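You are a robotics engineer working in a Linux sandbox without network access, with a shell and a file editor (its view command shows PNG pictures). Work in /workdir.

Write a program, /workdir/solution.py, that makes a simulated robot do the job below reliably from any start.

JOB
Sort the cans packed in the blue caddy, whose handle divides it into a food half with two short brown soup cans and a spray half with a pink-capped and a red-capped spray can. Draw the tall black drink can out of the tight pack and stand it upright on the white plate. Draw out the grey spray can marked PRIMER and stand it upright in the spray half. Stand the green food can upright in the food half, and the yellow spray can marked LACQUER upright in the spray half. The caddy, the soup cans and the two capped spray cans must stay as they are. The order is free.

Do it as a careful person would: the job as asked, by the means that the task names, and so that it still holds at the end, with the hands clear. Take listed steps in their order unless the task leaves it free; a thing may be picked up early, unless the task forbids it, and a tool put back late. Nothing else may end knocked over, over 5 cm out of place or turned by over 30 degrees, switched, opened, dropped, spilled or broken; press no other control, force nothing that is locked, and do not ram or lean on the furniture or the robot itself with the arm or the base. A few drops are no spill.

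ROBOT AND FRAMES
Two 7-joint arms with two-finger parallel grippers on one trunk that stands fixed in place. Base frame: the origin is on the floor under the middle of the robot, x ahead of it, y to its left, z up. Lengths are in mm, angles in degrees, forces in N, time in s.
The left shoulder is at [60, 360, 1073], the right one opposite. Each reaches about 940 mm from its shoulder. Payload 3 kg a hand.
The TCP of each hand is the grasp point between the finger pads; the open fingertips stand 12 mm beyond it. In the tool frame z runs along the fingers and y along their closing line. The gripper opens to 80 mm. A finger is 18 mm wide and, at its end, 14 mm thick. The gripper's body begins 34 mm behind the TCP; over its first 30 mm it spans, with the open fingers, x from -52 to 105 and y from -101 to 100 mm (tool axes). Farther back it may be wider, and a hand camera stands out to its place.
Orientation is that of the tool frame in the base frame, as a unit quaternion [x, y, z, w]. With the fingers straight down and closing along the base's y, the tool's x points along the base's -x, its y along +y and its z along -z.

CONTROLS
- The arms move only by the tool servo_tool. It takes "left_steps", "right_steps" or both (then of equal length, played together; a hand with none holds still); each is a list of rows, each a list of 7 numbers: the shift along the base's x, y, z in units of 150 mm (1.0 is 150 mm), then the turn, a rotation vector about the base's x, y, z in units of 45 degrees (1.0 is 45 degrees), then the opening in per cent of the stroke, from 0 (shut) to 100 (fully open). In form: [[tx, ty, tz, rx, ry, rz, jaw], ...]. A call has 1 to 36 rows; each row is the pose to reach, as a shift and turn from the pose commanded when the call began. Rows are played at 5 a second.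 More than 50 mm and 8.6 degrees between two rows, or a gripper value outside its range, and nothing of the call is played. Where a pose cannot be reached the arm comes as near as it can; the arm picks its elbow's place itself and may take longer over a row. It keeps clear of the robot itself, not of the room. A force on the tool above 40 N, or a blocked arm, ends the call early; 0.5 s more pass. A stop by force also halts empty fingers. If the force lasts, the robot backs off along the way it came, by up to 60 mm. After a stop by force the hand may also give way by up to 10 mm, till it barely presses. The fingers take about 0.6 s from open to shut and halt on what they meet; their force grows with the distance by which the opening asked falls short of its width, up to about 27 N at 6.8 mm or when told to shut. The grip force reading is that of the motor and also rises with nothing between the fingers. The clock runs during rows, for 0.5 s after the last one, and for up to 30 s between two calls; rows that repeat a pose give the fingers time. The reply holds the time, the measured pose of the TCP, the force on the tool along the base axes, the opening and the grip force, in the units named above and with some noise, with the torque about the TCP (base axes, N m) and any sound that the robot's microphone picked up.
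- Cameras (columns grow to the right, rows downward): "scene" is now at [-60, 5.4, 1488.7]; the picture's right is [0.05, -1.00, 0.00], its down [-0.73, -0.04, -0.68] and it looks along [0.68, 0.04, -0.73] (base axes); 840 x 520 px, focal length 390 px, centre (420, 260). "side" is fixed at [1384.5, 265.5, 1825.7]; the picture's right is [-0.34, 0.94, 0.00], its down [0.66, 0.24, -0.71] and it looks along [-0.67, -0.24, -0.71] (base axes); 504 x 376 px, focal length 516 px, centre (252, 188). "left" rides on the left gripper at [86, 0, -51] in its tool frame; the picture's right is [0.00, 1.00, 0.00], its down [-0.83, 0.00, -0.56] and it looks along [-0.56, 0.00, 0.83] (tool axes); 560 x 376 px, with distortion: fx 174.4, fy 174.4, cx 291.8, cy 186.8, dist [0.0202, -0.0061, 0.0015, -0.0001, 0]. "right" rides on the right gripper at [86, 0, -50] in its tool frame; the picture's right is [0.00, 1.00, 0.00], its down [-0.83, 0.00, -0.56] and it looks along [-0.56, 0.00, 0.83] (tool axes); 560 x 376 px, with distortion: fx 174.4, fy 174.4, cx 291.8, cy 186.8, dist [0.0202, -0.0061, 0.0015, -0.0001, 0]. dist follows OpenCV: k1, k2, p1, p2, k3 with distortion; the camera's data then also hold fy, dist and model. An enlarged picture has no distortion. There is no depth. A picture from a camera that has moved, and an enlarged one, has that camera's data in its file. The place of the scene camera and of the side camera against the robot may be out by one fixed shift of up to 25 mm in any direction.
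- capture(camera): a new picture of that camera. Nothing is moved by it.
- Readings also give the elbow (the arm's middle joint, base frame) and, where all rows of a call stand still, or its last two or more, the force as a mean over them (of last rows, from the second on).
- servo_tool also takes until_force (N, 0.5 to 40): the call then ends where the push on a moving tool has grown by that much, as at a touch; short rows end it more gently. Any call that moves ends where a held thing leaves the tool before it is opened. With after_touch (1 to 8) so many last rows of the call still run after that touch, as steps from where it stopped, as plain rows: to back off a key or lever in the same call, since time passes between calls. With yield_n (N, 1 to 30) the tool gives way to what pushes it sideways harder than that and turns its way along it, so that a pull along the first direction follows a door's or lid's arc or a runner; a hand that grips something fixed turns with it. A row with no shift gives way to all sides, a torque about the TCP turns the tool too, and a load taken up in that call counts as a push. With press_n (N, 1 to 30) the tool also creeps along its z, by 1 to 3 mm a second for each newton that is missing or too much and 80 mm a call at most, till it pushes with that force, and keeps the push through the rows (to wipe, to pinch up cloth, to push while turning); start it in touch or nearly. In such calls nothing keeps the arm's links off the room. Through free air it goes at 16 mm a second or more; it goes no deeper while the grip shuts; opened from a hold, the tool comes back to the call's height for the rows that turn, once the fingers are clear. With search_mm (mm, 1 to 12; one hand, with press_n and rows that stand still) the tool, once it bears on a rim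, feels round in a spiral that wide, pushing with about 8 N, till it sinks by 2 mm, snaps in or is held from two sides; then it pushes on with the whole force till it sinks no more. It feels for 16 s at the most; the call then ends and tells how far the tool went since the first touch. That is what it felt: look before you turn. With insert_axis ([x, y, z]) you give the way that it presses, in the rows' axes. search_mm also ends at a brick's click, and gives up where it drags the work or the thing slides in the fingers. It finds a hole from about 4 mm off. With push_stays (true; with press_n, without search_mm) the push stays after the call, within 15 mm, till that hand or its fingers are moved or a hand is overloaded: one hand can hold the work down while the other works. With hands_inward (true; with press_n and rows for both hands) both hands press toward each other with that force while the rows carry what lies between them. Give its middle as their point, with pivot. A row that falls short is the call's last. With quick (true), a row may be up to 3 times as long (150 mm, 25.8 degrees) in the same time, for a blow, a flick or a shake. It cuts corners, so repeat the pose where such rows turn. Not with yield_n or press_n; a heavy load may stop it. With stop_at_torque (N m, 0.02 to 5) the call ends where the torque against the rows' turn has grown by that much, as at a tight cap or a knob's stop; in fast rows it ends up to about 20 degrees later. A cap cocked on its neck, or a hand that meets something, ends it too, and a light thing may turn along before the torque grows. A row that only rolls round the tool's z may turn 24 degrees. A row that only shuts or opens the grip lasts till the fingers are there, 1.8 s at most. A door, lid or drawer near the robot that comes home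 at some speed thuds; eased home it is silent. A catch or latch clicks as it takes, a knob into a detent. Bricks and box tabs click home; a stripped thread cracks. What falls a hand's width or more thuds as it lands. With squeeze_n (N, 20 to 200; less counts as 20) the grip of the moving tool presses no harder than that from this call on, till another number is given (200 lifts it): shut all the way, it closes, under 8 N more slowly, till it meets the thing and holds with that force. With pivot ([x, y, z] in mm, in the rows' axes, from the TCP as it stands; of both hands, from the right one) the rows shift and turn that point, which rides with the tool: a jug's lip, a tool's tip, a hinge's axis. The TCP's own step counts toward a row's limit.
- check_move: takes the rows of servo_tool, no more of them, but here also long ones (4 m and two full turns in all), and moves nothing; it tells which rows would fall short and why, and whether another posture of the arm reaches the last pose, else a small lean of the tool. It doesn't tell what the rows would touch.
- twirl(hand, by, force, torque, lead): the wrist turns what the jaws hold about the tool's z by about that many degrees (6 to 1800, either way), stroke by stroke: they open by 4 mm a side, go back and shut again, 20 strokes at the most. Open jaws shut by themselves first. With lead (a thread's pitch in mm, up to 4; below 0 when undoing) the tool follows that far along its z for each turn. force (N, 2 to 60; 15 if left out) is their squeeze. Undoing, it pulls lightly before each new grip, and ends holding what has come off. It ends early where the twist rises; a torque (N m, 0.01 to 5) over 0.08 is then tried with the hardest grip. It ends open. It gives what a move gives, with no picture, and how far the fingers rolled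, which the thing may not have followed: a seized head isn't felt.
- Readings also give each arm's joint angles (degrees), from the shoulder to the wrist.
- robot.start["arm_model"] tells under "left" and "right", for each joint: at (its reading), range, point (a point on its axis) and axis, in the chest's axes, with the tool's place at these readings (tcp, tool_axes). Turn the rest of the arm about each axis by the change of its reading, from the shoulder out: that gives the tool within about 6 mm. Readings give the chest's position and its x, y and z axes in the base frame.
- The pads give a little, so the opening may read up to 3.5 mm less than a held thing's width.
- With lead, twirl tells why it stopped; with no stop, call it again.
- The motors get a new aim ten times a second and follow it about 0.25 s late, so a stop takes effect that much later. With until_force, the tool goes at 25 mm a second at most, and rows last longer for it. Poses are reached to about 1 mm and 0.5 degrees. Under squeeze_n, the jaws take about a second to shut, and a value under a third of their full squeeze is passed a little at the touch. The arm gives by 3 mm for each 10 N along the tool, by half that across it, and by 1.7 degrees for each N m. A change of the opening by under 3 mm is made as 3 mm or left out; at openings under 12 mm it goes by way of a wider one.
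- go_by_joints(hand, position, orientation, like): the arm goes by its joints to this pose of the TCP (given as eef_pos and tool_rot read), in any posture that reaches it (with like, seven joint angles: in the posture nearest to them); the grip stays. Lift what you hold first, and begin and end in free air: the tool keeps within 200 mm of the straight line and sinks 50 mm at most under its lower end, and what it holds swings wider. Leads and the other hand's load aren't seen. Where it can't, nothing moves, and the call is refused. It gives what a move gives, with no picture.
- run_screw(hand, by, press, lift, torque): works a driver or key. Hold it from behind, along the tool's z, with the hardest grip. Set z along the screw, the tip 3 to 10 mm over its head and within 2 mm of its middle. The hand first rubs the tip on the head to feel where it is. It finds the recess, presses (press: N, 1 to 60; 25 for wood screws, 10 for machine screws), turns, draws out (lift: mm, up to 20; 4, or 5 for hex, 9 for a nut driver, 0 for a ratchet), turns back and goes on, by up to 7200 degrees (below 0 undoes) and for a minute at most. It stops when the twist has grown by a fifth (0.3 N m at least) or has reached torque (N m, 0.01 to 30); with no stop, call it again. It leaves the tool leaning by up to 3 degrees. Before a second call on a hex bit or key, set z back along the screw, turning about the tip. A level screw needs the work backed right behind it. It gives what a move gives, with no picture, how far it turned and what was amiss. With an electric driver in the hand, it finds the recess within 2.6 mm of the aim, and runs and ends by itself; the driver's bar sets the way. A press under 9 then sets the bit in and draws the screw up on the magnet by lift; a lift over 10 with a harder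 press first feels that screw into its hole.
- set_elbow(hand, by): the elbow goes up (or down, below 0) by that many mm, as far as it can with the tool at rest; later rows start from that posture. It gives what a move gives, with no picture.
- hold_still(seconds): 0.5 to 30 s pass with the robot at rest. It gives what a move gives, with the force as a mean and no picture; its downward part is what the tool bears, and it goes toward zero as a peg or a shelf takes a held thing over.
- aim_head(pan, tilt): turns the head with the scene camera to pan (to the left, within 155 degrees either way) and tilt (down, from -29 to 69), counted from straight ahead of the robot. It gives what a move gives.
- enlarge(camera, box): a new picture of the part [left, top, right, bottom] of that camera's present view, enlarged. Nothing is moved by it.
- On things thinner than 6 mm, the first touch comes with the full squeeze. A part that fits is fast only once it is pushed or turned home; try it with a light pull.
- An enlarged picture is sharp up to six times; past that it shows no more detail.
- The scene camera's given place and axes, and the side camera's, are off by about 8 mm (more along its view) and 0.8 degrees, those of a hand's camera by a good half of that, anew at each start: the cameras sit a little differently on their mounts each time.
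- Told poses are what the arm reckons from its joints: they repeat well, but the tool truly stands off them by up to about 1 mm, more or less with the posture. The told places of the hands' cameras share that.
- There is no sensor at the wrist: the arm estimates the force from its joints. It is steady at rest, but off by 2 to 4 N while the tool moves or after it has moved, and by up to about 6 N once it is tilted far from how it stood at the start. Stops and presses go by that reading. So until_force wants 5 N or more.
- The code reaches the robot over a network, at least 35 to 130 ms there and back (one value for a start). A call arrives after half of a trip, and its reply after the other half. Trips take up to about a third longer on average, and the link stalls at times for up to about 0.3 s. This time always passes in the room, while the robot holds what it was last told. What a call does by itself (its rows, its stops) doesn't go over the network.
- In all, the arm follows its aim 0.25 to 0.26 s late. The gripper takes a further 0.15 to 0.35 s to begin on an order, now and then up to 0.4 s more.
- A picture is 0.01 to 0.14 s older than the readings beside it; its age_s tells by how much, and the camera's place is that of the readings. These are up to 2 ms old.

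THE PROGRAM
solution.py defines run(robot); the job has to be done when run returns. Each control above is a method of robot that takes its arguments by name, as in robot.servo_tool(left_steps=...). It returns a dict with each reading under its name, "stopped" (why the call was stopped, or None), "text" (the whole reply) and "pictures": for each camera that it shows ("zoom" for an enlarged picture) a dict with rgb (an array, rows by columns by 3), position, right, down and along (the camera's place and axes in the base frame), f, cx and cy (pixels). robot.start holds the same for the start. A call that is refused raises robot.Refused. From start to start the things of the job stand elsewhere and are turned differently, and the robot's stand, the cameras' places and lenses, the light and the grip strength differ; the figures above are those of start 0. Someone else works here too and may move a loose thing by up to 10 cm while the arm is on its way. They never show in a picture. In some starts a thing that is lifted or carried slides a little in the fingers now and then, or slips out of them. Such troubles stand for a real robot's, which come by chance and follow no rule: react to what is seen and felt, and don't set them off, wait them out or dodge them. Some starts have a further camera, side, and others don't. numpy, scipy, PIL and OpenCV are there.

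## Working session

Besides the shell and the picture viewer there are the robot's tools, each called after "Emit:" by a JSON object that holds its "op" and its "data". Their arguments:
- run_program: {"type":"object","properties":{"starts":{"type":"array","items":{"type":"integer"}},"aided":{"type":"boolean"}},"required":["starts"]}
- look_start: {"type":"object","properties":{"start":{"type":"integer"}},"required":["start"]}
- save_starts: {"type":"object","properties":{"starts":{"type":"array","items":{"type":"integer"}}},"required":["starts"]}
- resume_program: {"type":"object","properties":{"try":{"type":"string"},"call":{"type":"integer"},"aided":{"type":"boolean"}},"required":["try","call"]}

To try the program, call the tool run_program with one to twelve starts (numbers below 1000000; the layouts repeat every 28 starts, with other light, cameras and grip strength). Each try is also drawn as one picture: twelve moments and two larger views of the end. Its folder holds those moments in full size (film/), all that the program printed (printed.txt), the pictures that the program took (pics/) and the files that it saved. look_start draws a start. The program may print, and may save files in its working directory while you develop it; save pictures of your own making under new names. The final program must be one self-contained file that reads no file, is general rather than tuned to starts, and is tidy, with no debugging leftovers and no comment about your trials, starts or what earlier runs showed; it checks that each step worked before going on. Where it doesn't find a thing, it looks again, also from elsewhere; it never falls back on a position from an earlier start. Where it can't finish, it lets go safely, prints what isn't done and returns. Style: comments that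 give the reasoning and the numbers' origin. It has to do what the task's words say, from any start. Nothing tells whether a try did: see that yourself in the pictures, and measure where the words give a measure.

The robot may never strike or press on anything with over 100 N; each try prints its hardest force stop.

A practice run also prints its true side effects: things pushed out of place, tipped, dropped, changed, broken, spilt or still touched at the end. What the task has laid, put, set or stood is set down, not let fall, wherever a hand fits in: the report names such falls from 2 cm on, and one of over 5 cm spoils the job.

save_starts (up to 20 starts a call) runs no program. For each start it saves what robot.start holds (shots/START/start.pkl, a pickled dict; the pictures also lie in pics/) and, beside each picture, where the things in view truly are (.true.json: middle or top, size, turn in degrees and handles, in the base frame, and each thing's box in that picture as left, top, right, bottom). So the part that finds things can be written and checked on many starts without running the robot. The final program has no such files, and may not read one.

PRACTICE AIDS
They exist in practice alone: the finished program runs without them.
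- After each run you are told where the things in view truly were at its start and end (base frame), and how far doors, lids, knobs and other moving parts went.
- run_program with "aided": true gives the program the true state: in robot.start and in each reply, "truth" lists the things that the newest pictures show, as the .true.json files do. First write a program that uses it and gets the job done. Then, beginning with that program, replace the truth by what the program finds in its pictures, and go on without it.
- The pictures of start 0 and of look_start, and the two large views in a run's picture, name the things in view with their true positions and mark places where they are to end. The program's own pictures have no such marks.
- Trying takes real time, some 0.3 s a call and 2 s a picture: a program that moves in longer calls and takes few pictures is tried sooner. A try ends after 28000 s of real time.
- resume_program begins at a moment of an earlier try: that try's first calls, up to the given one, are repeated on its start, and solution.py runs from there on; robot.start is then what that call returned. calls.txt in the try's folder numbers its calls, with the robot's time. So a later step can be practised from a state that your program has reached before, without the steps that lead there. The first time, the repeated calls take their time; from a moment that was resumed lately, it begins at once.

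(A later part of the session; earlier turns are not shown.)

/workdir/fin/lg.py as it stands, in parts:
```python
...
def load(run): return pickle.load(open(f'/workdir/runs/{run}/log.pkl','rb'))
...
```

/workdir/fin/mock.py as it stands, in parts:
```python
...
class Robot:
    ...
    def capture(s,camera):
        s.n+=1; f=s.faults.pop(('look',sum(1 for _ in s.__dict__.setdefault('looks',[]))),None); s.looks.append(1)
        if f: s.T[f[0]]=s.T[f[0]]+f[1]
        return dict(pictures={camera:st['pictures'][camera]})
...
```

Emit:
{"op": "run_program", "data": {"starts": [308000,309039,310077,311117,312157,313199,314236,315274,316289,317332,318376,319421]}}

```text
start 308000: the program ran to its end; ended at 271 s after 199 calls; force stops 0; side effects: none; picture: runs/018_start308000/film.png
truly, at the start (base frame, mm): drink can middle [612.0, 226.0, 926.0], turned -90.0 degrees; side plate middle [611.0, -248.0, 849.0], turned -87.0 degrees; primer spray can middle [611.0, 154.0, 934.0], turned -90.0 degrees; can of green lentils middle [600.0, -60.0, 894.0], turned -90.0 degrees; lacquer spray can middle [694.0, -66.0, 930.0], turned -112.0 degrees; primer can button middle [611.0, 154.0, 1037.0], slid to -0.0 (shut 0.0, open 4.0); lid middle [722.0, 306.0, 1035.0], turned -90.0 degrees; lid middle [728.0, 239.0, 997.0], turned -90.0 degrees; lacquer can button middle [694.0, -66.0, 1032.0], slid to -0.0 (shut 0.0, open 4.0); can of soup middle [612.0, 303.0, 898.0], turned -90.0 degrees; air freshener can middle [727.0, 308.0, 943.0], turned -90.0 degrees; carry caddy middle [670.0, 190.0, 945.0], turned -90.0 degrees; penetrating oil can middle [729.0, 239.0, 925.0], turned -90.0 degrees; can of soup middle [611.0, 77.0, 898.0], turned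 -90.0 degrees
truly, at the end (base frame, mm): drink can middle [611.0, -247.0, 928.0], turned -149.0 degrees; side plate middle [611.0, -248.0, 849.0], turned -87.0 degrees; primer spray can middle [741.0, 78.0, 935.0], turned -38.0 degrees; can of green lentils middle [608.0, 192.0, 898.0], turned -26.0 degrees; lacquer spray can middle [740.0, 155.0, 935.0], turned -48.0 degrees
truly, parts that move: primer can button slides from 0 (shut) to 4 (open) mm: -0 at the start, -0 to -0 on the way, -0 at the end; lacquer can button slides from 0 (shut) to 4 (open) mm: -0 at the start, -0 to -0 on the way, -0 at the end; paint tin handle turns from 0 (shut) to 205 (open) degrees: -0 at the start, -0 to -0 on the way, -0 at the end
The lacquer stands in the spray half.
The primer stands in the spray half.
The drink can stands on the plate.
The green can stands in the food half.

start 309039: the program ran to its end; ended at 250 s after 199 calls; force stops 0; side effects: none; picture: runs/018_start309039/film.png
truly, at the start (base frame, mm): drink can middle [562.0, 226.0, 926.0], turned -90.0 degrees; side plate middle [655.0, -229.0, 849.0], turned -167.0 degrees; primer spray can middle [561.0, 154.0, 934.0], turned -90.0 degrees; caddy top [679.0, 189.0, 844.0], turned -90.0 degrees; can of green lentils middle [570.0, -54.0, 894.0], turned -93.0 degrees; caddy top [562.0, 190.0, 843.0], turned -90.0 degrees; lacquer spray can middle [690.0, -60.0, 930.0], turned -90.0 degrees; primer can button middle [561.0, 154.0, 1037.0], slid to -0.0 (shut 0.0, open 4.0); lacquer can button middle [690.0, -60.0, 1032.0], slid to -0.0 (shut 0.0, open 4.0); lid middle [672.0, 306.0, 1035.0], turned -90.0 degrees; lid middle [678.0, 239.0, 997.0], turned -90.0 degrees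; can of soup middle [562.0, 303.0, 898.0], turned -90.0 degrees; carry caddy middle [620.0, 190.0, 945.0], turned -90.0 degrees; air freshener can middle [677.0, 308.0, 943.0], turned -90.0 degrees; penetrating oil can middle [679.0, 239.0, 925.0], turned -90.0 degrees; can of soup middle [561.0, 77.0, 898.0], turned -90.0 degrees
truly, at the end (base frame, mm): drink can middle [656.0, -228.0, 928.0], turned -147.0 degrees; side plate middle [655.0, -229.0, 849.0], turned -167.0 degrees; primer spray can middle [689.0, 74.0, 934.0], turned -39.0 degrees; caddy top [680.0, 189.0, 843.0], turned -90.0 degrees; can of green lentils middle [559.0, 191.0, 898.0], turned -21.0 degrees; lacquer spray can middle [689.0, 152.0, 934.0], turned -25.0 degrees; lid middle [672.0, 306.0, 1034.0], turned -90.0 degrees; can of soup middle [562.0, 303.0, 898.0], turned -90.0 degrees
truly, parts that move: primer can button slides from 0 (shut) to 4 (open) mm: -0 at the start, -0 to -0 on the way, -0 at the end; lacquer can button slides from 0 (shut) to 4 (open) mm: -0 at the start, -0 to -0 on the way, -0 at the end; paint tin handle turns from 0 (shut) to 205 (open) degrees: -0 at the start, -0 to -0 on the way, -0 at the end
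The lacquer stands in the spray half.
The primer stands in the spray half.
The drink can stands on the plate.
The green can stands in the food half.

start 310077: the program ran to its end; ended at 276 s after 201 calls; force stops 0; side effects: none; picture: runs/018_start310077/film.png
truly, at the start (base frame, mm): drink can middle [662.0, 226.0, 926.0], turned -90.0 degrees; side plate middle [720.0, -220.0, 849.0], turned -90.0 degrees; primer spray can middle [661.0, 154.0, 934.0], turned -90.0 degrees; can of green lentils middle [621.0, -46.0, 895.0], turned 4.0 degrees; lacquer spray can middle [815.0, -62.0, 930.0], turned 168.0 degrees; primer can button middle [661.0, 154.0, 1037.0], slid to -0.0 (shut 0.0, open 4.0); can of soup middle [662.0, 303.0, 898.0], turned -90.0 degrees; lid middle [772.0, 306.0, 1035.0], turned -90.0 degrees; carry caddy middle [720.0, 190.0, 945.0], turned -90.0 degrees; lid middle [778.0, 239.0, 997.0], turned -90.0 degrees; can of soup middle [661.0, 77.0, 898.0], turned -90.0 degrees; lacquer can button middle [815.0, -62.0, 1033.0], slid to -0.0 (shut 0.0, open 4.0); air freshener can middle [777.0, 308.0, 943.0], turned -90.0 degrees; penetrating oil can middle [779.0, 239.0, 925.0], turned -90.0 degrees
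truly, at the end (base frame, mm): drink can middle [720.0, -218.0, 928.0], turned -152.0 degrees; side plate middle [720.0, -220.0, 849.0], turned -90.0 degrees; primer spray can middle [792.0, 74.0, 934.0], turned -41.0 degrees; can of green lentils middle [656.0, 189.0, 898.0], turned 80.0 degrees; lacquer spray can middle [789.0, 156.0, 934.0], turned -122.0 degrees
truly, parts that move: primer can button slides from 0 (shut) to 4 (open) mm: -0 at the start, -0 to -0 on the way, -0 at the end; lacquer can button slides from 0 (shut) to 4 (open) mm: -0 at the start, -0 to -0 on the way, -0 at the end; paint tin handle turns from 0 (shut) to 205 (open) degrees: -0 at the start, -0 to -0 on the way, -0 at the end
The lacquer stands in the spray half.
The primer stands in the spray half.
The drink can stands on the plate.
The green can stands in the food half.

start 311117: the program ran to its end; ended at 290 s after 215 calls; force stops 0; side effects: none; picture: runs/018_start311117/film.png
truly, at the start (base frame, mm): drink can middle [562.0, 226.0, 926.0], turned -90.0 degrees; side plate middle [600.0, -245.0, 849.0], turned -102.0 degrees; primer spray can middle [561.0, 154.0, 934.0], turned -90.0 degrees; caddy top [679.0, 189.0, 844.0], turned -90.0 degrees; can of green lentils middle [552.0, -70.0, 894.0], turned -168.0 degrees; caddy top [562.0, 190.0, 843.0], turned -90.0 degrees; lacquer spray can middle [690.0, -60.0, 930.0], turned -90.0 degrees; lacquer can button middle [690.0, -60.0, 1032.0], slid to -0.0 (shut 0.0, open 4.0); lid middle [672.0, 306.0, 1035.0], turned -90.0 degrees; primer can button middle [561.0, 154.0, 1037.0], slid to -0.0 (shut 0.0, open 4.0); lid middle [678.0, 239.0, 997.0], turned -90.0 degrees; can of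 soup middle [562.0, 303.0, 898.0], turned -90.0 degrees; air freshener can middle [677.0, 308.0, 943.0], turned -90.0 degrees; can of soup middle [561.0, 77.0, 898.0], turned -90.0 degrees; penetrating oil can middle [679.0, 239.0, 925.0], turned -90.0 degrees; carry caddy middle [620.0, 190.0, 945.0], turned -90.0 degrees
truly, at the end (base frame, mm): drink can middle [599.0, -244.0, 928.0], turned -152.0 degrees; side plate middle [600.0, -245.0, 849.0], turned -102.0 degrees; primer spray can middle [693.0, 78.0, 935.0], turned -40.0 degrees; caddy top [680.0, 189.0, 843.0], turned -90.0 degrees; can of green lentils middle [555.0, 190.0, 898.0], turned -113.0 degrees; lacquer spray can middle [688.0, 155.0, 934.0], turned -59.0 degrees; lid middle [673.0, 306.0, 1034.0], turned -90.0 degrees; can of soup middle [562.0, 302.0, 898.0], turned -89.0 degrees
truly, parts that move: lacquer can button slides from 0 (shut) to 4 (open) mm: -0 at the start, -0 to -0 on the way, -0 at the end; primer can button slides from 0 (shut) to 4 (open) mm: -0 at the start, -0 to -0 on the way, -0 at the end; paint tin handle turns from 0 (shut) to 205 (open) degrees: -0 at the start, -0 to -0 on the way, -0 at the end
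lacquer: stopped in row 3 (right hand): the held thing left the tool; the commanded pose is now the measured one
The lacquer stands in the spray half.
The primer stands in the spray half.
The drink can stands on the plate.
The green can stands in the food half.

start 312157: the program ran to its end; ended at 266 s after 199 calls; force stops 0; side effects: none; picture: runs/018_start312157/film.png
truly, at the start (base frame, mm): drink can middle [562.0, 276.0, 926.0], turned -90.0 degrees; side plate middle [640.0, -184.0, 849.0], turned -82.0 degrees; primer spray can middle [561.0, 204.0, 934.0], turned -90.0 degrees; caddy top [679.0, 240.0, 844.0], turned -90.0 degrees; can of green lentils middle [537.0, -10.0, 895.0], turned 16.0 degrees; caddy top [562.0, 240.0, 843.0], turned -90.0 degrees; lacquer spray can middle [727.0, 5.0, 930.0], turned 172.0 degrees; primer can button middle [561.0, 204.0, 1037.0], slid to -0.0 (shut 0.0, open 4.0); lid middle [671.0, 356.0, 1035.0], turned -90.0 degrees; lid middle [678.0, 290.0, 997.0], turned -90.0 degrees; can of soup middle [562.0, 353.0, 898.0], turned -90.0 degrees; lacquer can button middle [727.0, 5.0, 1033.0], slid to -0.0 (shut 0.0, open 4.0); carry caddy middle [620.0, 240.0, 945.0], turned -90.0 degrees; air freshener can middle [677.0, 359.0, 943.0], turned -90.0 degrees; can of soup middle [561.0, 127.0, 898.0], turned -90.0 degrees; penetrating oil can middle [679.0, 290.0, 925.0], turned -90.0 degrees
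truly, at the end (base frame, mm): drink can middle [646.0, -183.0, 928.0], turned -148.0 degrees; side plate middle [640.0, -184.0, 849.0], turned -82.0 degrees; primer spray can middle [691.0, 125.0, 934.0], turned -38.0 degrees; caddy top [680.0, 240.0, 843.0], turned -90.0 degrees; can of green lentils middle [556.0, 238.0, 898.0], turned 84.0 degrees; lacquer spray can middle [690.0, 205.0, 934.0], turned -124.0 degrees; lid middle [672.0, 356.0, 1034.0], turned -90.0 degrees; can of soup middle [562.0, 353.0, 898.0], turned -90.0 degrees; lid middle [679.0, 290.0, 996.0], turned -90.0 degrees
truly, parts that move: primer can button slides from 0 (shut) to 4 (open) mm: -0 at the start, -0 to -0 on the way, -0 at the end; lacquer can button slides from 0 (shut) to 4 (open) mm: -0 at the start, -0 to -0 on the way, -0 at the end; paint tin handle turns from 0 (shut) to 205 (open) degrees: -0 at the start, -0 to -0 on the way, -0 at the end
The lacquer stands in the spray half.
The primer stands in the spray half.
The drink can stands on the plate.
The green can stands in the food half.

start 313199: the program ran to its end; ended at 275 s after 201 calls; force stops 0; side effects: none; picture: runs/018_start313199/film.png
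truly, at the start (base frame, mm): drink can middle [612.0, 176.0, 926.0], turned -90.0 degrees; side plate middle [729.0, -293.0, 849.0], turned -93.0 degrees; primer spray can middle [611.0, 104.0, 934.0], turned -90.0 degrees; can of green lentils middle [636.0, -96.0, 894.0], turned -6.0 degrees; lacquer spray can middle [566.0, -215.0, 931.0], turned -140.0 degrees; lacquer can button middle [569.0, -215.0, 1033.0], slid to -0.0 (shut 0.0, open 4.0); lid middle [722.0, 256.0, 1035.0], turned -90.0 degrees; lid middle [728.0, 189.0, 997.0], turned -90.0 degrees; air freshener can middle [727.0, 258.0, 943.0], turned -90.0 degrees; can of soup middle [612.0, 253.0, 898.0], turned -90.0 degrees; primer can button middle [611.0, 104.0, 1037.0], slid to -0.0 (shut 0.0, open 4.0); penetrating oil can middle [729.0, 189.0, 925.0], turned -90.0 degrees; carry caddy middle [670.0, 140.0, 945.0], turned -90.0 degrees; can of soup middle [611.0, 27.0, 898.0], turned -90.0 degrees; hard hat middle [1005.0, 200.0, 911.0], turned -60.0 degrees
truly, at the end (base frame, mm): drink can middle [727.0, -293.0, 928.0], turned -147.0 degrees; side plate middle [729.0, -293.0, 849.0], turned -93.0 degrees; primer spray can middle [742.0, 24.0, 934.0], turned -38.0 degrees; can of green lentils middle [606.0, 139.0, 898.0], turned 70.0 degrees; lacquer spray can middle [738.0, 105.0, 934.0], turned -60.0 degrees
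truly, parts that move: lacquer can button slides from 0 (shut) to 4 (open) mm: -0 at the start, -0 to -0 on the way, -0 at the end; primer can button slides from 0 (shut) to 4 (open) mm: -0 at the start, -0 to -0 on the way, -0 at the end; paint tin handle turns from 0 (shut) to 205 (open) degrees: -0 at the start, -0 to -0 on the way, -0 at the end
The lacquer stands in the spray half.
The primer stands in the spray half.
The drink can stands on the plate.
The green can stands in the food half.

start 314236: the program ran to its end; ended at 343 s after 243 calls; force stops 0; side effects: none; picture: runs/018_start314236/film.png
truly, at the start (base frame, mm): drink can middle [612.0, 276.0, 926.0], turned -90.0 degrees; side plate middle [676.0, -159.0, 849.0], turned 0.0 degrees; primer spray can middle [611.0, 204.0, 934.0], turned -90.0 degrees; caddy top [729.0, 239.0, 844.0], turned -90.0 degrees; can of green lentils middle [618.0, 4.0, 894.0], turned 100.0 degrees; caddy top [612.0, 240.0, 843.0], turned -90.0 degrees; lacquer spray can middle [775.0, -13.0, 930.0], turned -92.0 degrees; lacquer can button middle [775.0, -13.0, 1033.0], slid to -0.0 (shut 0.0, open 4.0); primer can button middle [611.0, 204.0, 1037.0], slid to -0.0 (shut 0.0, open 4.0); lid middle [722.0, 356.0, 1035.0], turned -90.0 degrees; lid middle [728.0, 289.0, 997.0], turned -90.0 degrees; can of soup middle [612.0, 353.0, 898.0], turned -90.0 degrees; air freshener can middle [727.0, 358.0, 943.0], turned -90.0 degrees; carry caddy middle [670.0, 240.0, 945.0], turned -90.0 degrees; penetrating oil can middle [729.0, 289.0, 925.0], turned -90.0 degrees; can of soup middle [611.0, 127.0, 898.0], turned -90.0 degrees
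truly, at the end (base frame, mm): drink can middle [677.0, -159.0, 928.0], turned -147.0 degrees; side plate middle [676.0, -159.0, 849.0], turned 0.0 degrees; primer spray can middle [743.0, 126.0, 935.0], turned -38.0 degrees; can of green lentils middle [607.0, 240.0, 898.0], turned 175.0 degrees; lacquer spray can middle [739.0, 203.0, 935.0], turned -26.0 degrees
truly, parts that move: lacquer can button slides from 0 (shut) to 4 (open) mm: -0 at the start, -0 to -0 on the way, -0 at the end; primer can button slides from 0 (shut) to 4 (open) mm: -0 at the start, -0 to -0 on the way, -0 at the end; paint tin handle turns from 0 (shut) to 205 (open) degrees: -0 at the start, -0 to -0 on the way, -0 at the end
green can: the green can slid in the fingers
The lacquer stands in the spray half.
The primer stands in the spray half.
The drink can stands on the plate.
The green can stands in the food half.

start 315274: the program ran to its end; ended at 367 s after 285 calls; force stops 0; side effects: none; picture: runs/018_start315274/film.png
truly, at the start (base frame, mm): drink can middle [562.0, 276.0, 926.0], turned -90.0 degrees; side plate middle [635.0, -174.0, 849.0], turned -174.0 degrees; primer spray can middle [561.0, 204.0, 934.0], turned -90.0 degrees; caddy top [679.0, 239.0, 844.0], turned -90.0 degrees; can of green lentils middle [550.0, -10.0, 894.0], turned -90.0 degrees; lacquer spray can middle [675.0, -4.0, 930.0], turned -159.0 degrees; primer can button middle [561.0, 204.0, 1037.0], slid to -0.0 (shut 0.0, open 4.0); lacquer can button middle [675.0, -4.0, 1032.0], slid to -0.0 (shut 0.0, open 4.0); lid middle [672.0, 356.0, 1035.0], turned -90.0 degrees; lid middle [678.0, 289.0, 997.0], turned -90.0 degrees; can of soup middle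 [562.0, 353.0, 898.0], turned -90.0 degrees; air freshener can middle [677.0, 358.0, 943.0], turned -90.0 degrees; carry caddy middle [620.0, 240.0, 945.0], turned -90.0 degrees; penetrating oil can middle [679.0, 289.0, 925.0], turned -90.0 degrees; can of soup middle [561.0, 127.0, 898.0], turned -90.0 degrees
truly, at the end (base frame, mm): drink can middle [633.0, -172.0, 928.0], turned -152.0 degrees; side plate middle [635.0, -174.0, 849.0], turned -174.0 degrees; primer spray can middle [691.0, 125.0, 935.0], turned -42.0 degrees; caddy top [680.0, 239.0, 843.0], turned -90.0 degrees; can of green lentils middle [559.0, 240.0, 898.0], turned -22.0 degrees; lacquer spray can middle [689.0, 205.0, 935.0], turned -97.0 degrees; lid middle [673.0, 356.0, 1034.0], turned -90.0 degrees; can of soup middle [563.0, 353.0, 898.0], turned -90.0 degrees; lid middle [679.0, 289.0, 996.0], turned -90.0 degrees
truly, parts that move: primer can button slides from 0 (shut) to 4 (open) mm: -0 at the start, -0 to -0 on the way, -0 at the end; lacquer can button slides from 0 (shut) to 4 (open) mm: -0 at the start, -0 to -0 on the way, -0 at the end; paint tin handle turns from 0 (shut) to 205 (open) degrees: -0 at the start, -0 to -0 on the way, -0 at the end
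lacquer: the lacquer slid in the fingers
primer: the right arm fell short of a pose
The lacquer stands in the spray half.
The primer stands in the spray half.
The drink can stands on the plate.
The green can stands in the food half.

start 316289: the program ran to its end; ended at 331 s after 242 calls; force stops 0; side effects: none; picture: runs/018_start316289/film.png
truly, at the start (base frame, mm): drink can middle [612.0, 276.0, 926.0], turned -90.0 degrees; side plate middle [705.0, -185.0, 849.0], turned -94.0 degrees; primer spray can middle [611.0, 204.0, 934.0], turned -90.0 degrees; can of green lentils middle [633.0, -22.0, 894.0], turned -94.0 degrees; lacquer spray can middle [740.0, -10.0, 930.0], turned -90.0 degrees; primer can button middle [611.0, 204.0, 1037.0], slid to -0.0 (shut 0.0, open 4.0); lid middle [721.0, 356.0, 1035.0], turned -90.0 degrees; lid middle [728.0, 290.0, 997.0], turned -90.0 degrees; can of soup middle [612.0, 353.0, 898.0], turned -90.0 degrees; air freshener can middle [727.0, 359.0, 943.0], turned -90.0 degrees; carry caddy middle [670.0, 240.0, 945.0], turned -90.0 degrees; lacquer can button middle [740.0, -10.0, 1032.0], slid to -0.0 (shut 0.0, open 4.0); penetrating oil can middle [729.0, 290.0, 925.0], turned -90.0 degrees; can of soup middle [611.0, 127.0, 898.0], turned -90.0 degrees
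truly, at the end (base frame, mm): drink can middle [706.0, -184.0, 928.0], turned -149.0 degrees; side plate middle [705.0, -185.0, 849.0], turned -94.0 degrees; primer spray can middle [741.0, 124.0, 934.0], turned -43.0 degrees; can of green lentils middle [608.0, 240.0, 898.0], turned -55.0 degrees; lacquer spray can middle [739.0, 203.0, 934.0], turned -36.0 degrees
truly, parts that move: primer can button slides from 0 (shut) to 4 (open) mm: -0 at the start, -0 to -0 on the way, -0 at the end; lacquer can button slides from 0 (shut) to 4 (open) mm: -0 at the start, -0 to -0 on the way, -0 at the end; paint tin handle turns from 0 (shut) to 205 (open) degrees: -0 at the start, -0 to -0 on the way, -0 at the end
green can: stopped in row 5 (left hand): the held thing left the tool; the commanded pose is now the measured one
The lacquer stands in the spray half.
The primer stands in the spray half.
The drink can stands on the plate.
The green can stands in the food half.

start 317332: the program ran to its end; ended at 280 s after 203 calls; force stops 0; side effects: none; picture: runs/018_start317332/film.png
truly, at the start (base frame, mm): drink can middle [662.0, 226.0, 926.0], turned -90.0 degrees; side plate middle [720.0, -220.0, 849.0], turned -90.0 degrees; primer spray can middle [661.0, 154.0, 934.0], turned -90.0 degrees; can of green lentils middle [624.0, -43.0, 895.0], turned 96.0 degrees; lacquer spray can middle [752.0, -54.0, 930.0], turned 61.0 degrees; primer can button middle [661.0, 154.0, 1037.0], slid to -0.0 (shut 0.0, open 4.0); lid middle [772.0, 306.0, 1035.0], turned -90.0 degrees; can of soup middle [662.0, 303.0, 898.0], turned -90.0 degrees; lacquer can button middle [752.0, -54.0, 1032.0], slid to -0.0 (shut 0.0, open 4.0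); lid middle [778.0, 240.0, 997.0], turned -90.0 degrees; air freshener can middle [777.0, 309.0, 943.0], turned -90.0 degrees; carry caddy middle [720.0, 190.0, 945.0], turned -90.0 degrees; penetrating oil can middle [779.0, 240.0, 925.0], turned -90.0 degrees; can of soup middle [661.0, 77.0, 898.0], turned -90.0 degrees
truly, at the end (base frame, mm): drink can middle [720.0, -220.0, 928.0], turned -151.0 degrees; side plate middle [720.0, -220.0, 849.0], turned -90.0 degrees; primer spray can middle [791.0, 73.0, 934.0], turned -43.0 degrees; can of green lentils middle [656.0, 190.0, 898.0], turned 171.0 degrees; lacquer spray can middle [789.0, 155.0, 934.0], turned 131.0 degrees
truly, parts that move: primer can button slides from 0 (shut) to 4 (open) mm: -0 at the start, -0 to -0 on the way, -0 at the end; lacquer can button slides from 0 (shut) to 4 (open) mm: -0 at the start, -0 to -0 on the way, -0 at the end; paint tin handle turns from 0 (shut) to 205 (open) degrees: -0 at the start, -0 to -0 on the way, -0 at the end
The lacquer stands in the spray half.
The primer stands in the spray half.
The drink can stands on the plate.
The green can stands in the food half.

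start 318376: the program ran to its end; ended at 310 s after 231 calls; force stops 0; side effects: none; picture: runs/018_start318376/film.png
truly, at the start (base frame, mm): drink can middle [612.0, 226.0, 926.0], turned -90.0 degrees; side plate middle [670.0, -220.0, 849.0], turned -90.0 degrees; primer spray can middle [611.0, 154.0, 934.0], turned -90.0 degrees; can of green lentils middle [600.0, -60.0, 894.0], turned -90.0 degrees; lacquer spray can middle [691.0, -67.0, 930.0], turned 90.0 degrees; lacquer can button middle [691.0, -67.0, 1032.0], slid to -0.0 (shut 0.0, open 4.0); lid middle [722.0, 306.0, 1035.0], turned -90.0 degrees; lid middle [728.0, 239.0, 997.0], turned -90.0 degrees; primer can button middle [611.0, 154.0, 1037.0], slid to -0.0 (shut 0.0, open 4.0); can of soup middle [612.0, 303.0, 898.0], turned -90.0 degrees; air freshener can middle [727.0, 308.0, 943.0], turned -90.0 degrees; penetrating oil can middle [729.0, 239.0, 925.0], turned -90.0 degrees; carry caddy middle [670.0, 190.0, 945.0], turned -90.0 degrees; can of soup middle [611.0, 77.0, 898.0], turned -90.0 degrees
truly, at the end (base frame, mm): drink can middle [668.0, -221.0, 928.0], turned -150.0 degrees; side plate middle [670.0, -220.0, 849.0], turned -90.0 degrees; primer spray can middle [741.0, 77.0, 934.0], turned -41.0 degrees; can of green lentils middle [608.0, 189.0, 898.0], turned -32.0 degrees; lacquer spray can middle [740.0, 156.0, 934.0], turned 155.0 degrees
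truly, parts that move: lacquer can button slides from 0 (shut) to 4 (open) mm: -0 at the start, -0 to -0 on the way, -0 at the end; primer can button slides from 0 (shut) to 4 (open) mm: -0 at the start, -0 to -0 on the way, -0 at the end; paint tin handle turns from 0 (shut) to 205 (open) degrees: -0 at the start, -0 to -0 on the way, -0 at the end
green can: the green can is no longer in front of the fingers
The lacquer stands in the spray half.
The primer stands in the spray half.
The drink can stands on the plate.
The green can stands in the food half.

start 319421: the program ran to its end; ended at 380 s after 280 calls; force stops 0; side effects: none; picture: runs/018_start319421/film.png
truly, at the start (base frame, mm): drink can middle [562.0, 226.0, 926.0], turned -90.0 degrees; side plate middle [620.0, -220.0, 849.0], turned -90.0 degrees; primer spray can middle [561.0, 154.0, 934.0], turned -90.0 degrees; caddy top [679.0, 189.0, 844.0], turned -90.0 degrees; can of green lentils middle [535.0, -45.0, 895.0], turned -87.0 degrees; lacquer spray can middle [659.0, -62.0, 930.0], turned -56.0 degrees; lid middle [672.0, 306.0, 1035.0], turned -90.0 degrees; lacquer can button middle [659.0, -62.0, 1032.0], slid to -0.0 (shut 0.0, open 4.0); lid middle [678.0, 239.0, 997.0], turned -90.0 degrees; primer can button middle [561.0, 154.0, 1037.0], slid to -0.0 (shut 0.0, open 4.0); can of soup middle [562.0, 303.0, 898.0], turned -90.0 degrees; air freshener can middle [677.0, 308.0, 943.0], turned -90.0 degrees; penetrating oil can middle [679.0, 239.0, 925.0], turned -90.0 degrees; carry caddy middle [620.0, 190.0, 945.0], turned -90.0 degrees; can of soup middle [561.0, 77.0, 898.0], turned -90.0 degrees
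truly, at the end (base frame, mm): drink can middle [621.0, -221.0, 928.0], turned -150.0 degrees; side plate middle [620.0, -220.0, 849.0], turned -90.0 degrees; primer spray can middle [693.0, 77.0, 934.0], turned -39.0 degrees; caddy top [680.0, 189.0, 843.0], turned -90.0 degrees; can of green lentils middle [560.0, 192.0, 898.0], turned -10.0 degrees; lacquer spray can middle [691.0, 154.0, 934.0], turned 7.0 degrees; lid middle [673.0, 306.0, 1034.0], turned -90.0 degrees; can of soup middle [562.0, 303.0, 898.0], turned -90.0 degrees
truly, parts that move: lacquer can button slides from 0 (shut) to 4 (open) mm: -0 at the start, -0 to -0 on the way, -0 at the end; primer can button slides from 0 (shut) to 4 (open) mm: -0 at the start, -0 to -0 on the way, -0 at the end; paint tin handle turns from 0 (shut) to 205 (open) degrees: -0 at the start, -0 to -0 on the way, -0 at the end
primer: stopped in row 3 (left hand): the held thing left the tool; the commanded pose is now the measured one
primer: the lacquer slipped out of the pinch
The lacquer stands in the spray half.
The primer stands in the spray half.
The drink can stands on the plate.
The green can stands in the food half.
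```

```bash
cd /workdir; md5sum solution.py fin/main.py; ls runs | grep ^018; for s in 315274 319421 311117 316289; do echo == $s; cat runs/018_start$s/printed.txt; ls runs/018_start$s runs/018_start$s/film; done
```

```text
5f6d5ffffce7f95dbdf7c218ed5e5fa5  solution.py
5f6d5ffffce7f95dbdf7c218ed5e5fa5  fin/main.py
018_start308000
018_start309039
018_start310077
018_start311117
018_start312157
018_start313199
018_start314236
018_start315274
018_start316289
018_start317332
018_start318376
018_start319421
== 315274
lacquer: the lacquer slid in the fingers
primer: the right arm fell short of a pose
The lacquer stands in the spray half.
The primer stands in the spray half.
The drink can stands on the plate.
The green can stands in the food half.
runs/018_start315274:
calls.txt
film
film.png
pics
printed.txt
solution.py

runs/018_start315274/film:
00_0s.png
01_19s.png
02_54s.png
03_72s.png
04_88s.png
05_121s.png
06_143s.png
07_182s.png
08_215s.png
09_253s.png
10_315s.png
11_367s.png
== 319421
primer: stopped in row 3 (left hand): the held thing left the tool; the commanded pose is now the measured one
primer: the lacquer slipped out of the pinch
The lacquer stands in the spray half.
The primer stands in the spray half.
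The drink can stands on the plate.
The green can stands in the food half.
runs/018_start319421:
calls.txt
film
film.png
pics
printed.txt
solution.py

runs/018_start319421/film:
00_0s.png
01_27s.png
02_47s.png
03_76s.png
04_95s.png
05_120s.png
06_144s.png
07_178s.png
08_211s.png
09_262s.png
10_309s.png
11_380s.png
== 311117
lacquer: stopped in row 3 (right hand): the held thing left the tool; the commanded pose is now the measured one
The lacquer stands in the spray half.
The primer stands in the spray half.
The drink can stands on the plate.
The green can stands in the food half.
runs/018_start311117:
calls.txt
film
film.png
pics
printed.txt
solution.py

runs/018_start311117/film:
00_0s.png
01_17s.png
02_35s.png
03_64s.png
04_80s.png
05_97s.png
06_119s.png
07_140s.png
08_166s.png
09_209s.png
10_247s.png
11_290s.png
== 316289
green can: stopped in row 5 (left hand): the held thing left the tool; the commanded pose is now the measured one
The lacquer stands in the spray half.
The primer stands in the spray half.
The drink can stands on the plate.
The green can stands in the food half.
runs/018_start316289:
calls.txt
film
film.png
pics
printed.txt
solution.py

runs/018_start316289/film:
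00_0s.png
01_19s.png
02_44s.png
03_67s.png
04_85s.png
05_109s.png
06_131s.png
07_166s.png
08_197s.png
09_231s.png
10_291s.png
11_331s.png
```

View /workdir/runs/018_start315274/film.png

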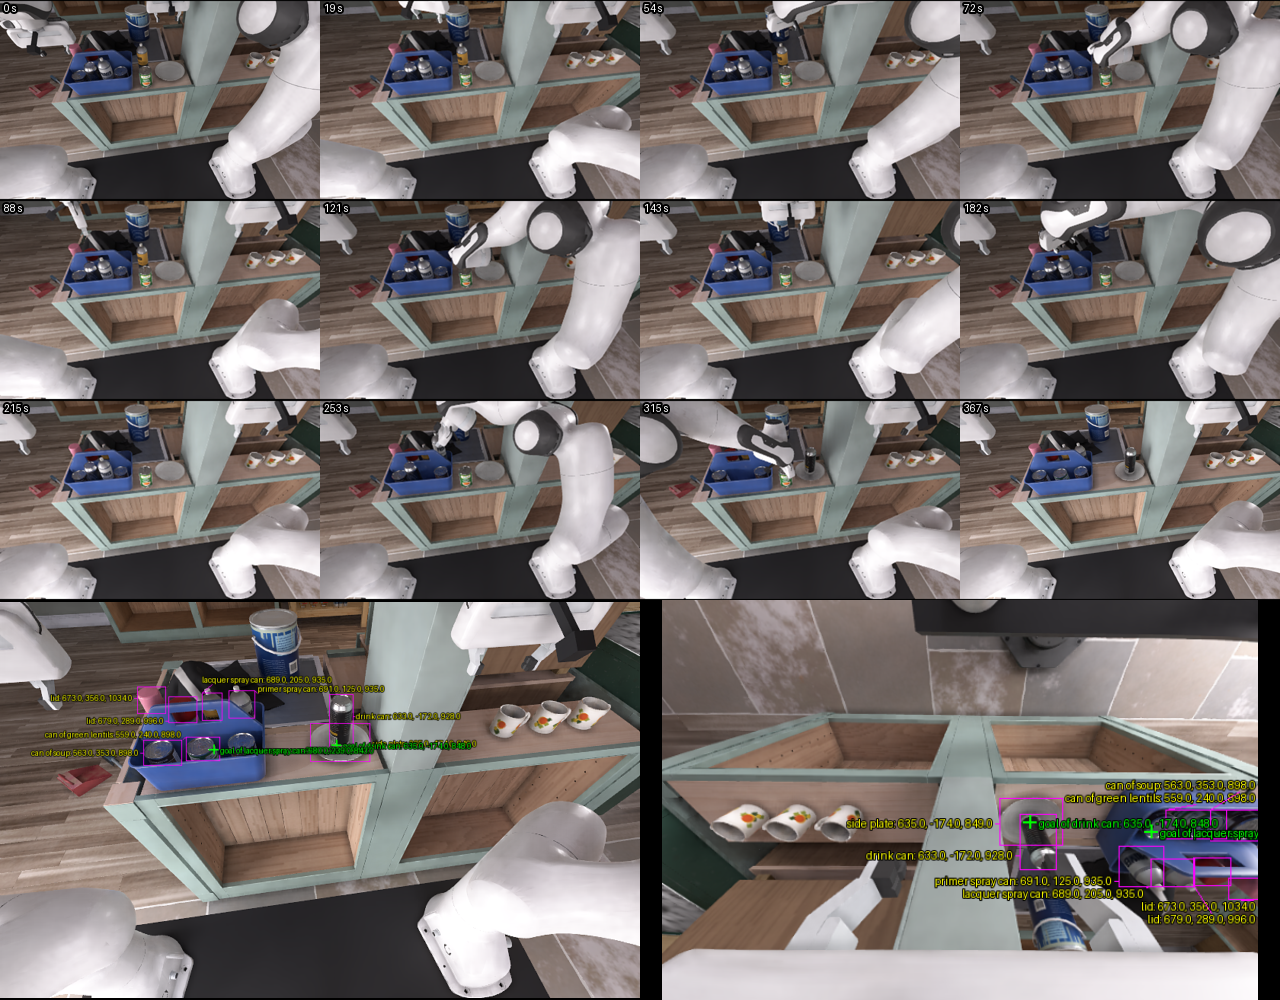

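```bash
cd /workdir/runs/018_start315274; wc -l calls.txt; sed -n 1,4p calls.txt | cut -c1-400; echo ...; awk 'NR>=112 && NR<=165' calls.txt | cut -c1-260
```

```text
285 calls.txt
1 1.9 s servo_tool
2 4.0 s servo_tool
3 4.9 s servo_tool
4 5.9 s servo_tool
...
112 150.7 s servo_tool
113 150.7 s capture
114 150.8 s check_move
115 151.8 s servo_tool
116 151.9 s capture
117 153.0 s servo_tool
118 153.1 s capture
119 154.1 s servo_tool
120 157.1 s servo_tool
121 157.8 s servo_tool
122 159.5 s servo_tool
123 159.6 s capture
124 160.7 s servo_tool
125 161.8 s servo_tool
126 163.7 s servo_tool
127 164.8 s servo_tool
128 166.0 s servo_tool
129 167.5 s servo_tool
130 169.0 s servo_tool
131 170.4 s servo_tool
132 171.5 s servo_tool
133 172.3 s servo_tool
134 172.3 s capture
135 173.7 s servo_tool
136 175.8 s servo_tool
137 178.9 s servo_tool
138 181.6 s servo_tool
139 181.6 s capture
140 182.0 s check_move
141 183.4 s servo_tool
142 184.9 s go_by_joints
143 184.9 s capture
144 186.8 s servo_tool
145 186.9 s capture
146 187.9 s servo_tool
147 191.0 s servo_tool
148 191.8 s servo_tool
149 192.5 s servo_tool
150 194.0 s servo_tool
151 195.2 s servo_tool
152 197.3 s servo_tool
153 199.0 s go_by_joints
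154 201.4 s servo_tool
155 204.1 s servo_tool
156 205.5 s servo_tool
157 205.6 s capture
158 207.9 s servo_tool
159 208.0 s capture
160 209.8 s servo_tool
161 209.8 s capture
162 211.3 s servo_tool
163 211.4 s capture
164 212.5 s servo_tool
165 215.2 s servo_tool
```

View /workdir/runs/018_start319421/film.png

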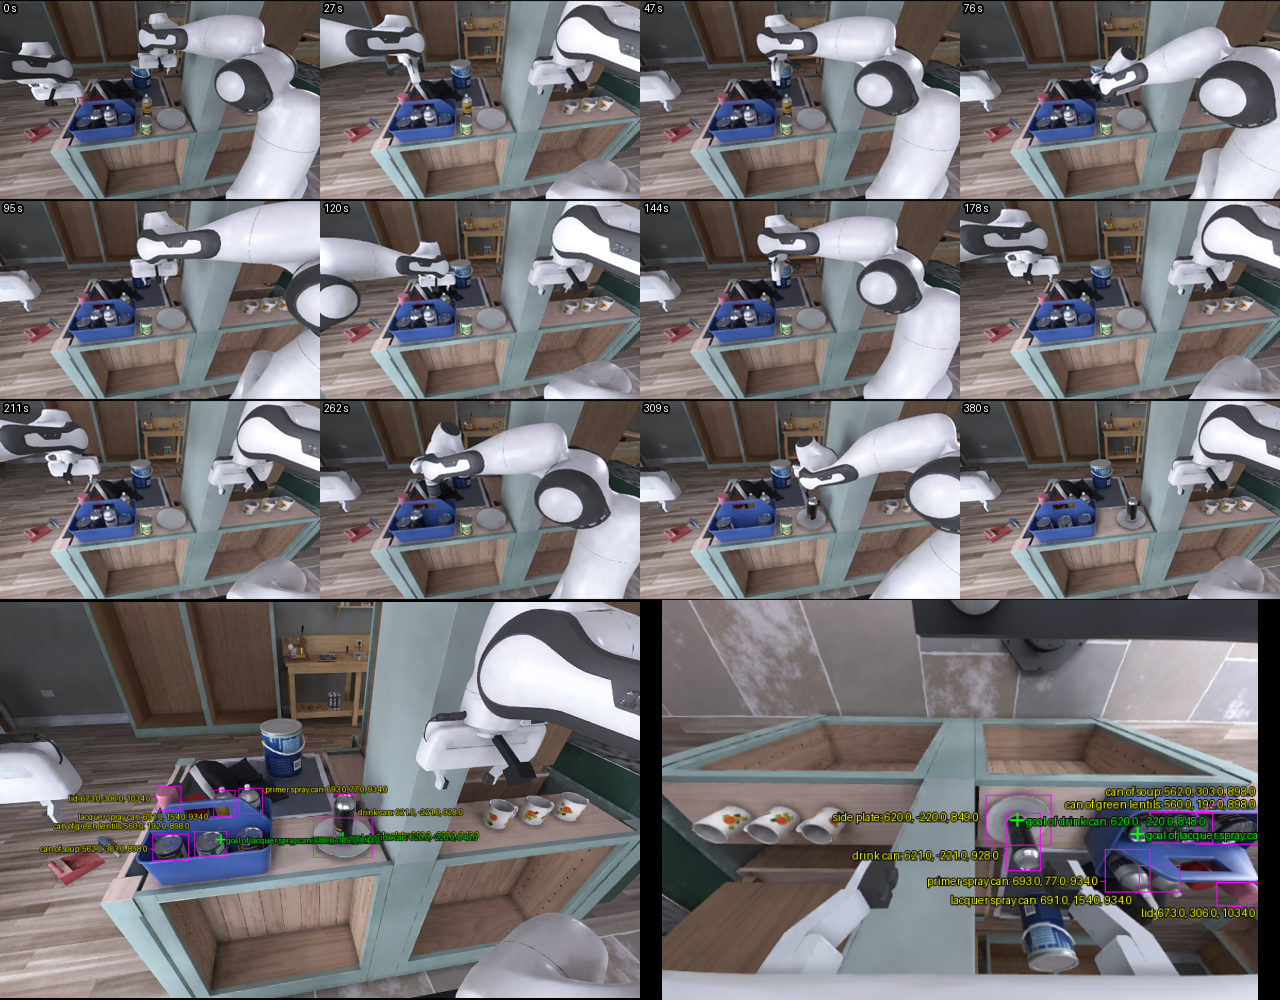

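```bash
cd /workdir; cat > solution.py <<'EOF'
def run(robot):
    s = robot.start
    for k in s:
        if k.startswith('right') or k in ('time_s', 'stopped'):
            print(k, s[k])
    print(s['text'][:600])
    r = robot.hold_still(seconds=1)
    print('still', r['right_eef_pos'], r['right_tool_rot'], r['right_wrist_force'], r['right_torque'])
    robot.capture(camera='right')
    robot.capture(camera='scene')
EOF
```

```text
(no output)
```

Emit:
{"op": "resume_program", "data": {"try": "018_start315274", "call": 149}}

```text
start 315274: the program ran to its end; ended at 194 s after 3 calls; force stops 0; side effects: none; picture: runs/019_start315274/film.png
truly, at the start (base frame, mm): drink can middle [562.0, 276.0, 926.0], turned -90.0 degrees; side plate middle [635.0, -174.0, 849.0], turned -174.0 degrees; primer spray can middle [561.0, 204.0, 934.0], turned -90.0 degrees; caddy top [679.0, 239.0, 844.0], turned -90.0 degrees; can of green lentils middle [550.0, -10.0, 894.0], turned -90.0 degrees; lacquer spray can middle [675.0, -4.0, 930.0], turned -159.0 degrees; primer can button middle [561.0, 204.0, 1037.0], slid to -0.0 (shut 0.0, open 4.0); lacquer can button middle [675.0, -4.0, 1032.0], slid to -0.0 (shut 0.0, open 4.0); lid middle [672.0, 356.0, 1035.0], turned -90.0 degrees; lid middle [678.0, 289.0, 997.0], turned -90.0 degrees; can of soup middle [562.0, 353.0, 898.0], turned -90.0 degrees; air freshener can middle [677.0, 358.0, 943.0], turned -90.0 degrees; carry caddy middle [620.0, 240.0, 945.0], turned -90.0 degrees; penetrating oil can middle [679.0, 289.0, 925.0], turned -90.0 degrees; can of soup middle [561.0, 127.0, 898.0], turned -90.0 degrees
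truly, at the end (base frame, mm): drink can middle [562.0, 276.0, 926.0], turned -90.0 degrees; side plate middle [635.0, -174.0, 849.0], turned -174.0 degrees; primer spray can middle [562.0, 204.0, 934.0], turned -90.0 degrees; caddy top [680.0, 239.0, 844.0], turned -90.0 degrees; can of green lentils middle [550.0, -10.0, 894.0], turned -90.0 degrees; lacquer spray can middle [689.0, 205.0, 935.0], turned -97.0 degrees; primer can button middle [561.0, 204.0, 1037.0], slid to -0.0 (shut 0.0, open 4.0); carry caddy middle [621.0, 240.0, 944.0], turned -90.0 degrees; can of soup middle [562.0, 127.0, 898.0], turned -90.0 degrees; lacquer can button middle [688.0, 205.0, 1037.0], slid to -0.0 (shut 0.0, open 4.0); lid middle [679.0, 289.0, 996.0], turned -90.0 degrees; penetrating oil can middle [679.0, 289.0, 924.0], turned -90.0 degrees; can of soup middle [562.0, 353.0, 898.0], turned -90.0 degrees; lid middle [672.0, 356.0, 1035.0], turned -90.0 degrees; air freshener can middle [678.0, 358.0, 943.0], turned -90.0 degrees; hard hat middle [955.0, 300.0, 911.0], turned -60.0 degrees
truly, parts that move: primer can button slides from 0 (shut) to 4 (open) mm: -0 at the start, -0 to -0 on the way, -0 at the end; lacquer can button slides from 0 (shut) to 4 (open) mm: -0 at the start, -0 to -0 on the way, -0 at the end; paint tin handle turns from 0 (shut) to 205 (open) degrees: -0 at the start, -0 to -0 on the way, -0 at the end
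stopped None
time_s 192.5
right_eef_pos [556.6, 201.6, 998.3]
right_tool_rot [-0.317, 0.868, 0.132, 0.359]
right_wrist_force [2.9, 0.5, 1.1]
right_torque [-0.08, 0.18, 0.07]
right_gripper_width 76.8
right_finger_force 0.0
right_joint angles [64.6, 29.4, -18.0, 109.3, -4.4, -1.9, 16.6]
right_elbow [179.0, -169.2, 1310.0]
right joints allow a turn about the tool's z of [160.0, -270.0]
time_s: 192.5
left_eef_pos: [320.0, 360.5, 1250.5]
left_tool_rot: [0.001, 1.0, 0.002, -0.002]
left_wrist_force: [-1.0, 0.8, -0.9]
left_torque: [-0.03, -0.19, -0.26]
left_gripper_width: 72.6
left_finger_force: 0.0
left_joint angles: [-0.5, -52.3, 0.3, 135.7, 0.0, 96.8, -0.4]
left_elbow: [-138.9, 357.9, 1332.0]
right_eef_pos: [556.6, 201.6, 998.3]
right_tool_rot: [-0.317, 0.868, 0.132, 0.359]
right_wrist_force: [2.9, 0.5, 1.1]
right_torque: [-0.08, 0.18, 0.07]
right_gripper_width: 76.8
right_finger_force: 0.0
right_joint angles: [64.6, 29.4, -18.0, 109.3, -4.4, -1.9, 16.6]
right_elbow: [179.0, -
still [556.8, 201.4, 998.4] [-0.317, 0.868, 0.132, 0.359] [2.9, 0.5, 1.2] [-0.09, 0.18, 0.05]
```

```bash
cd /workdir; cp fin/main.py solution.py; md5sum solution.py; ls -t runs | head -2
```

```text
5f6d5ffffce7f95dbdf7c218ed5e5fa5  solution.py
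019_start315274
018_start319421
```

```bash
cd /workdir; python3 - <<'EOF'
import pickle, glob, numpy as np
from scipy.spatial.transform import Rotation as R
s = pickle.load(open(sorted(glob.glob('shots/*/start.pkl'))[0],'rb'))
m = s['arm_model']['right']
J = m['joints'] if isinstance(m, dict) and 'joints' in m else m
print([j['range'] for j in J] if isinstance(J, list) else J)
a = R.from_quat([-0.317, 0.868, 0.132, 0.359]).as_matrix()
print('yaw', np.degrees(np.arctan2(a[1,2],a[0,2])), 'pitch', np.degrees(np.arcsin(-a[2,2])), 'roll', np.degrees(np.arcsin(a[2,1])))
print('axis point', np.array([556.6,201.6,998.3]) + 5*a[:,2])
EOF
cd fin; python3 - <<'EOF'
import pickle, glob
for f in sorted(glob.glob('/workdir/runs/01[4-7]_*/log.pkl')):
    L = pickle.load(open(f,'rb'))
    q = [l[2]['right_joint angles'] for l in L if l[0]=='call' and isinstance(l[2],dict) and 'right_joint angles' in l[2]]
    st = int(f.split('start')[1].split('/')[0])
    print(st, st%28, 'min q6', min(x[5] for x in q), [l[1] for l in L if l[0]=='choose_yaw' and l[1][0]=='primer'])
EOF
```

```text
{'at': [12.43, -19.41, 7.64, 133.22, 2.76, 66.04, 18.53], 'range': [[-164.0, 164.0], [-99.0, 99.0], [-164.0, 164.0], [6.0, 174.0], [-164.0, 164.0], [-33.0, 179.0], [-209.0, 119.0]], 'point': [[60.0, -360.0, 0.0], [60.0, -360.0, 0.0], [-42.5, -382.6, 298.0], [30.4, -355.3, 325.2], [393.7, -229.4, 244.7], [393.7, -229.4, 244.7], [477.1, -201.5, 137.7]], 'axis': [[0.0, 0.0, 1.0], [-0.2152, 0.9766, 0.0], [-0.3245, -0.0715, 0.9432], [-0.3358, 0.9409, -0.0442], [0.8666, 0.2902, -0.4058], [-0.3176, 0.9482, -0.0002], [0.0003, -0.0001, -1.0]], 'slides': [False, False, False, False, False, False, False], 'tcp': [477.2, -201.5, 37.7], 'tool_axes': [[-1.0, 0.0001, -0.0003], [0.0001, 1.0, -0.0001], [0.0003, -0.0001, -1.0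]]}
yaw 40.25043677782155 pitch 45.028123286710695 roll 0.08856000431673436
axis point [559.29709203 203.88329224 994.76273112]
125 13 min q6 -2.3 [('primer', 40, 2.1)]
134 22 min q6 -6.4 [('primer', 40, 5.9)]
142 2 min q6 -9.2 [('primer', 40, 6.1)]
160 20 min q6 1.1 [('primer', 40, 4.5)]
29037 1 min q6 1.1 [('primer', 40, 4.8), ('primer', 40, 5.9), ('primer', 40, 5.0)]
32148 4 min q6 -3.1 [('primer', 40, 5.3)]
34222 6 min q6 -9.1 [('primer', 40, 2.8)]
35259 7 min q6 -3.2 [('primer', 40, 2.7)]
36296 8 min q6 -1.7 [('primer', 40, 1.8)]
38370 10 min q6 -5.8 [('primer', 40, 3.7)]
39407 11 min q6 1.7 [('primer', 40, 6.2)]
40444 12 min q6 -4.6 [('primer', 40, 3.1)]
42518 14 min q6 1.7 [('primer', 40, 3.3)]
101235 15 min q6 -6.0 [('primer', 40, 4.5)]
102384 16 min q6 -8.0 [('primer', 40, 3.1)]
103533 17 min q6 -3.5 [('primer', 40, 3.6)]
104682 18 min q6 -3.4 [('primer', 40, 2.8)]
108129 21 min q6 1.0 [('primer', 40, 4.2)]
110427 23 min q6 -2.6 [('primer', 40, 3.2)]
111576 24 min q6 -11.6 [('primer', 40, 4.2)]
112725 25 min q6 -10.8 [('primer', 40, 3.3)]
113874 26 min q6 1.3 [('primer', 40, 4.8)]
115023 27 min q6 -5.3 [('primer', 40, 3.5)]
200009 5 min q6 2.6 [('primer', 42, 4.6)]
200102 14 min q6 1.3 [('primer', 40, 1.8)]
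200212 12 min q6 -5.4 [('primer', 40, 1.7)]
```

```bash
cd /workdir; cmp solution.py fin/main.py && python3 -c "
L=[2,4,6,7,10,11,12,14,15,17,18,21,23,24,26,27]
print([28*(15000+53*i)+l for i,l in enumerate(L)])"
```

```text
[420002, 421488, 422974, 424459, 425946, 427431, 428916, 430402, 431887, 433373, 434858, 436345, 437831, 439316, 440802, 442287]
```

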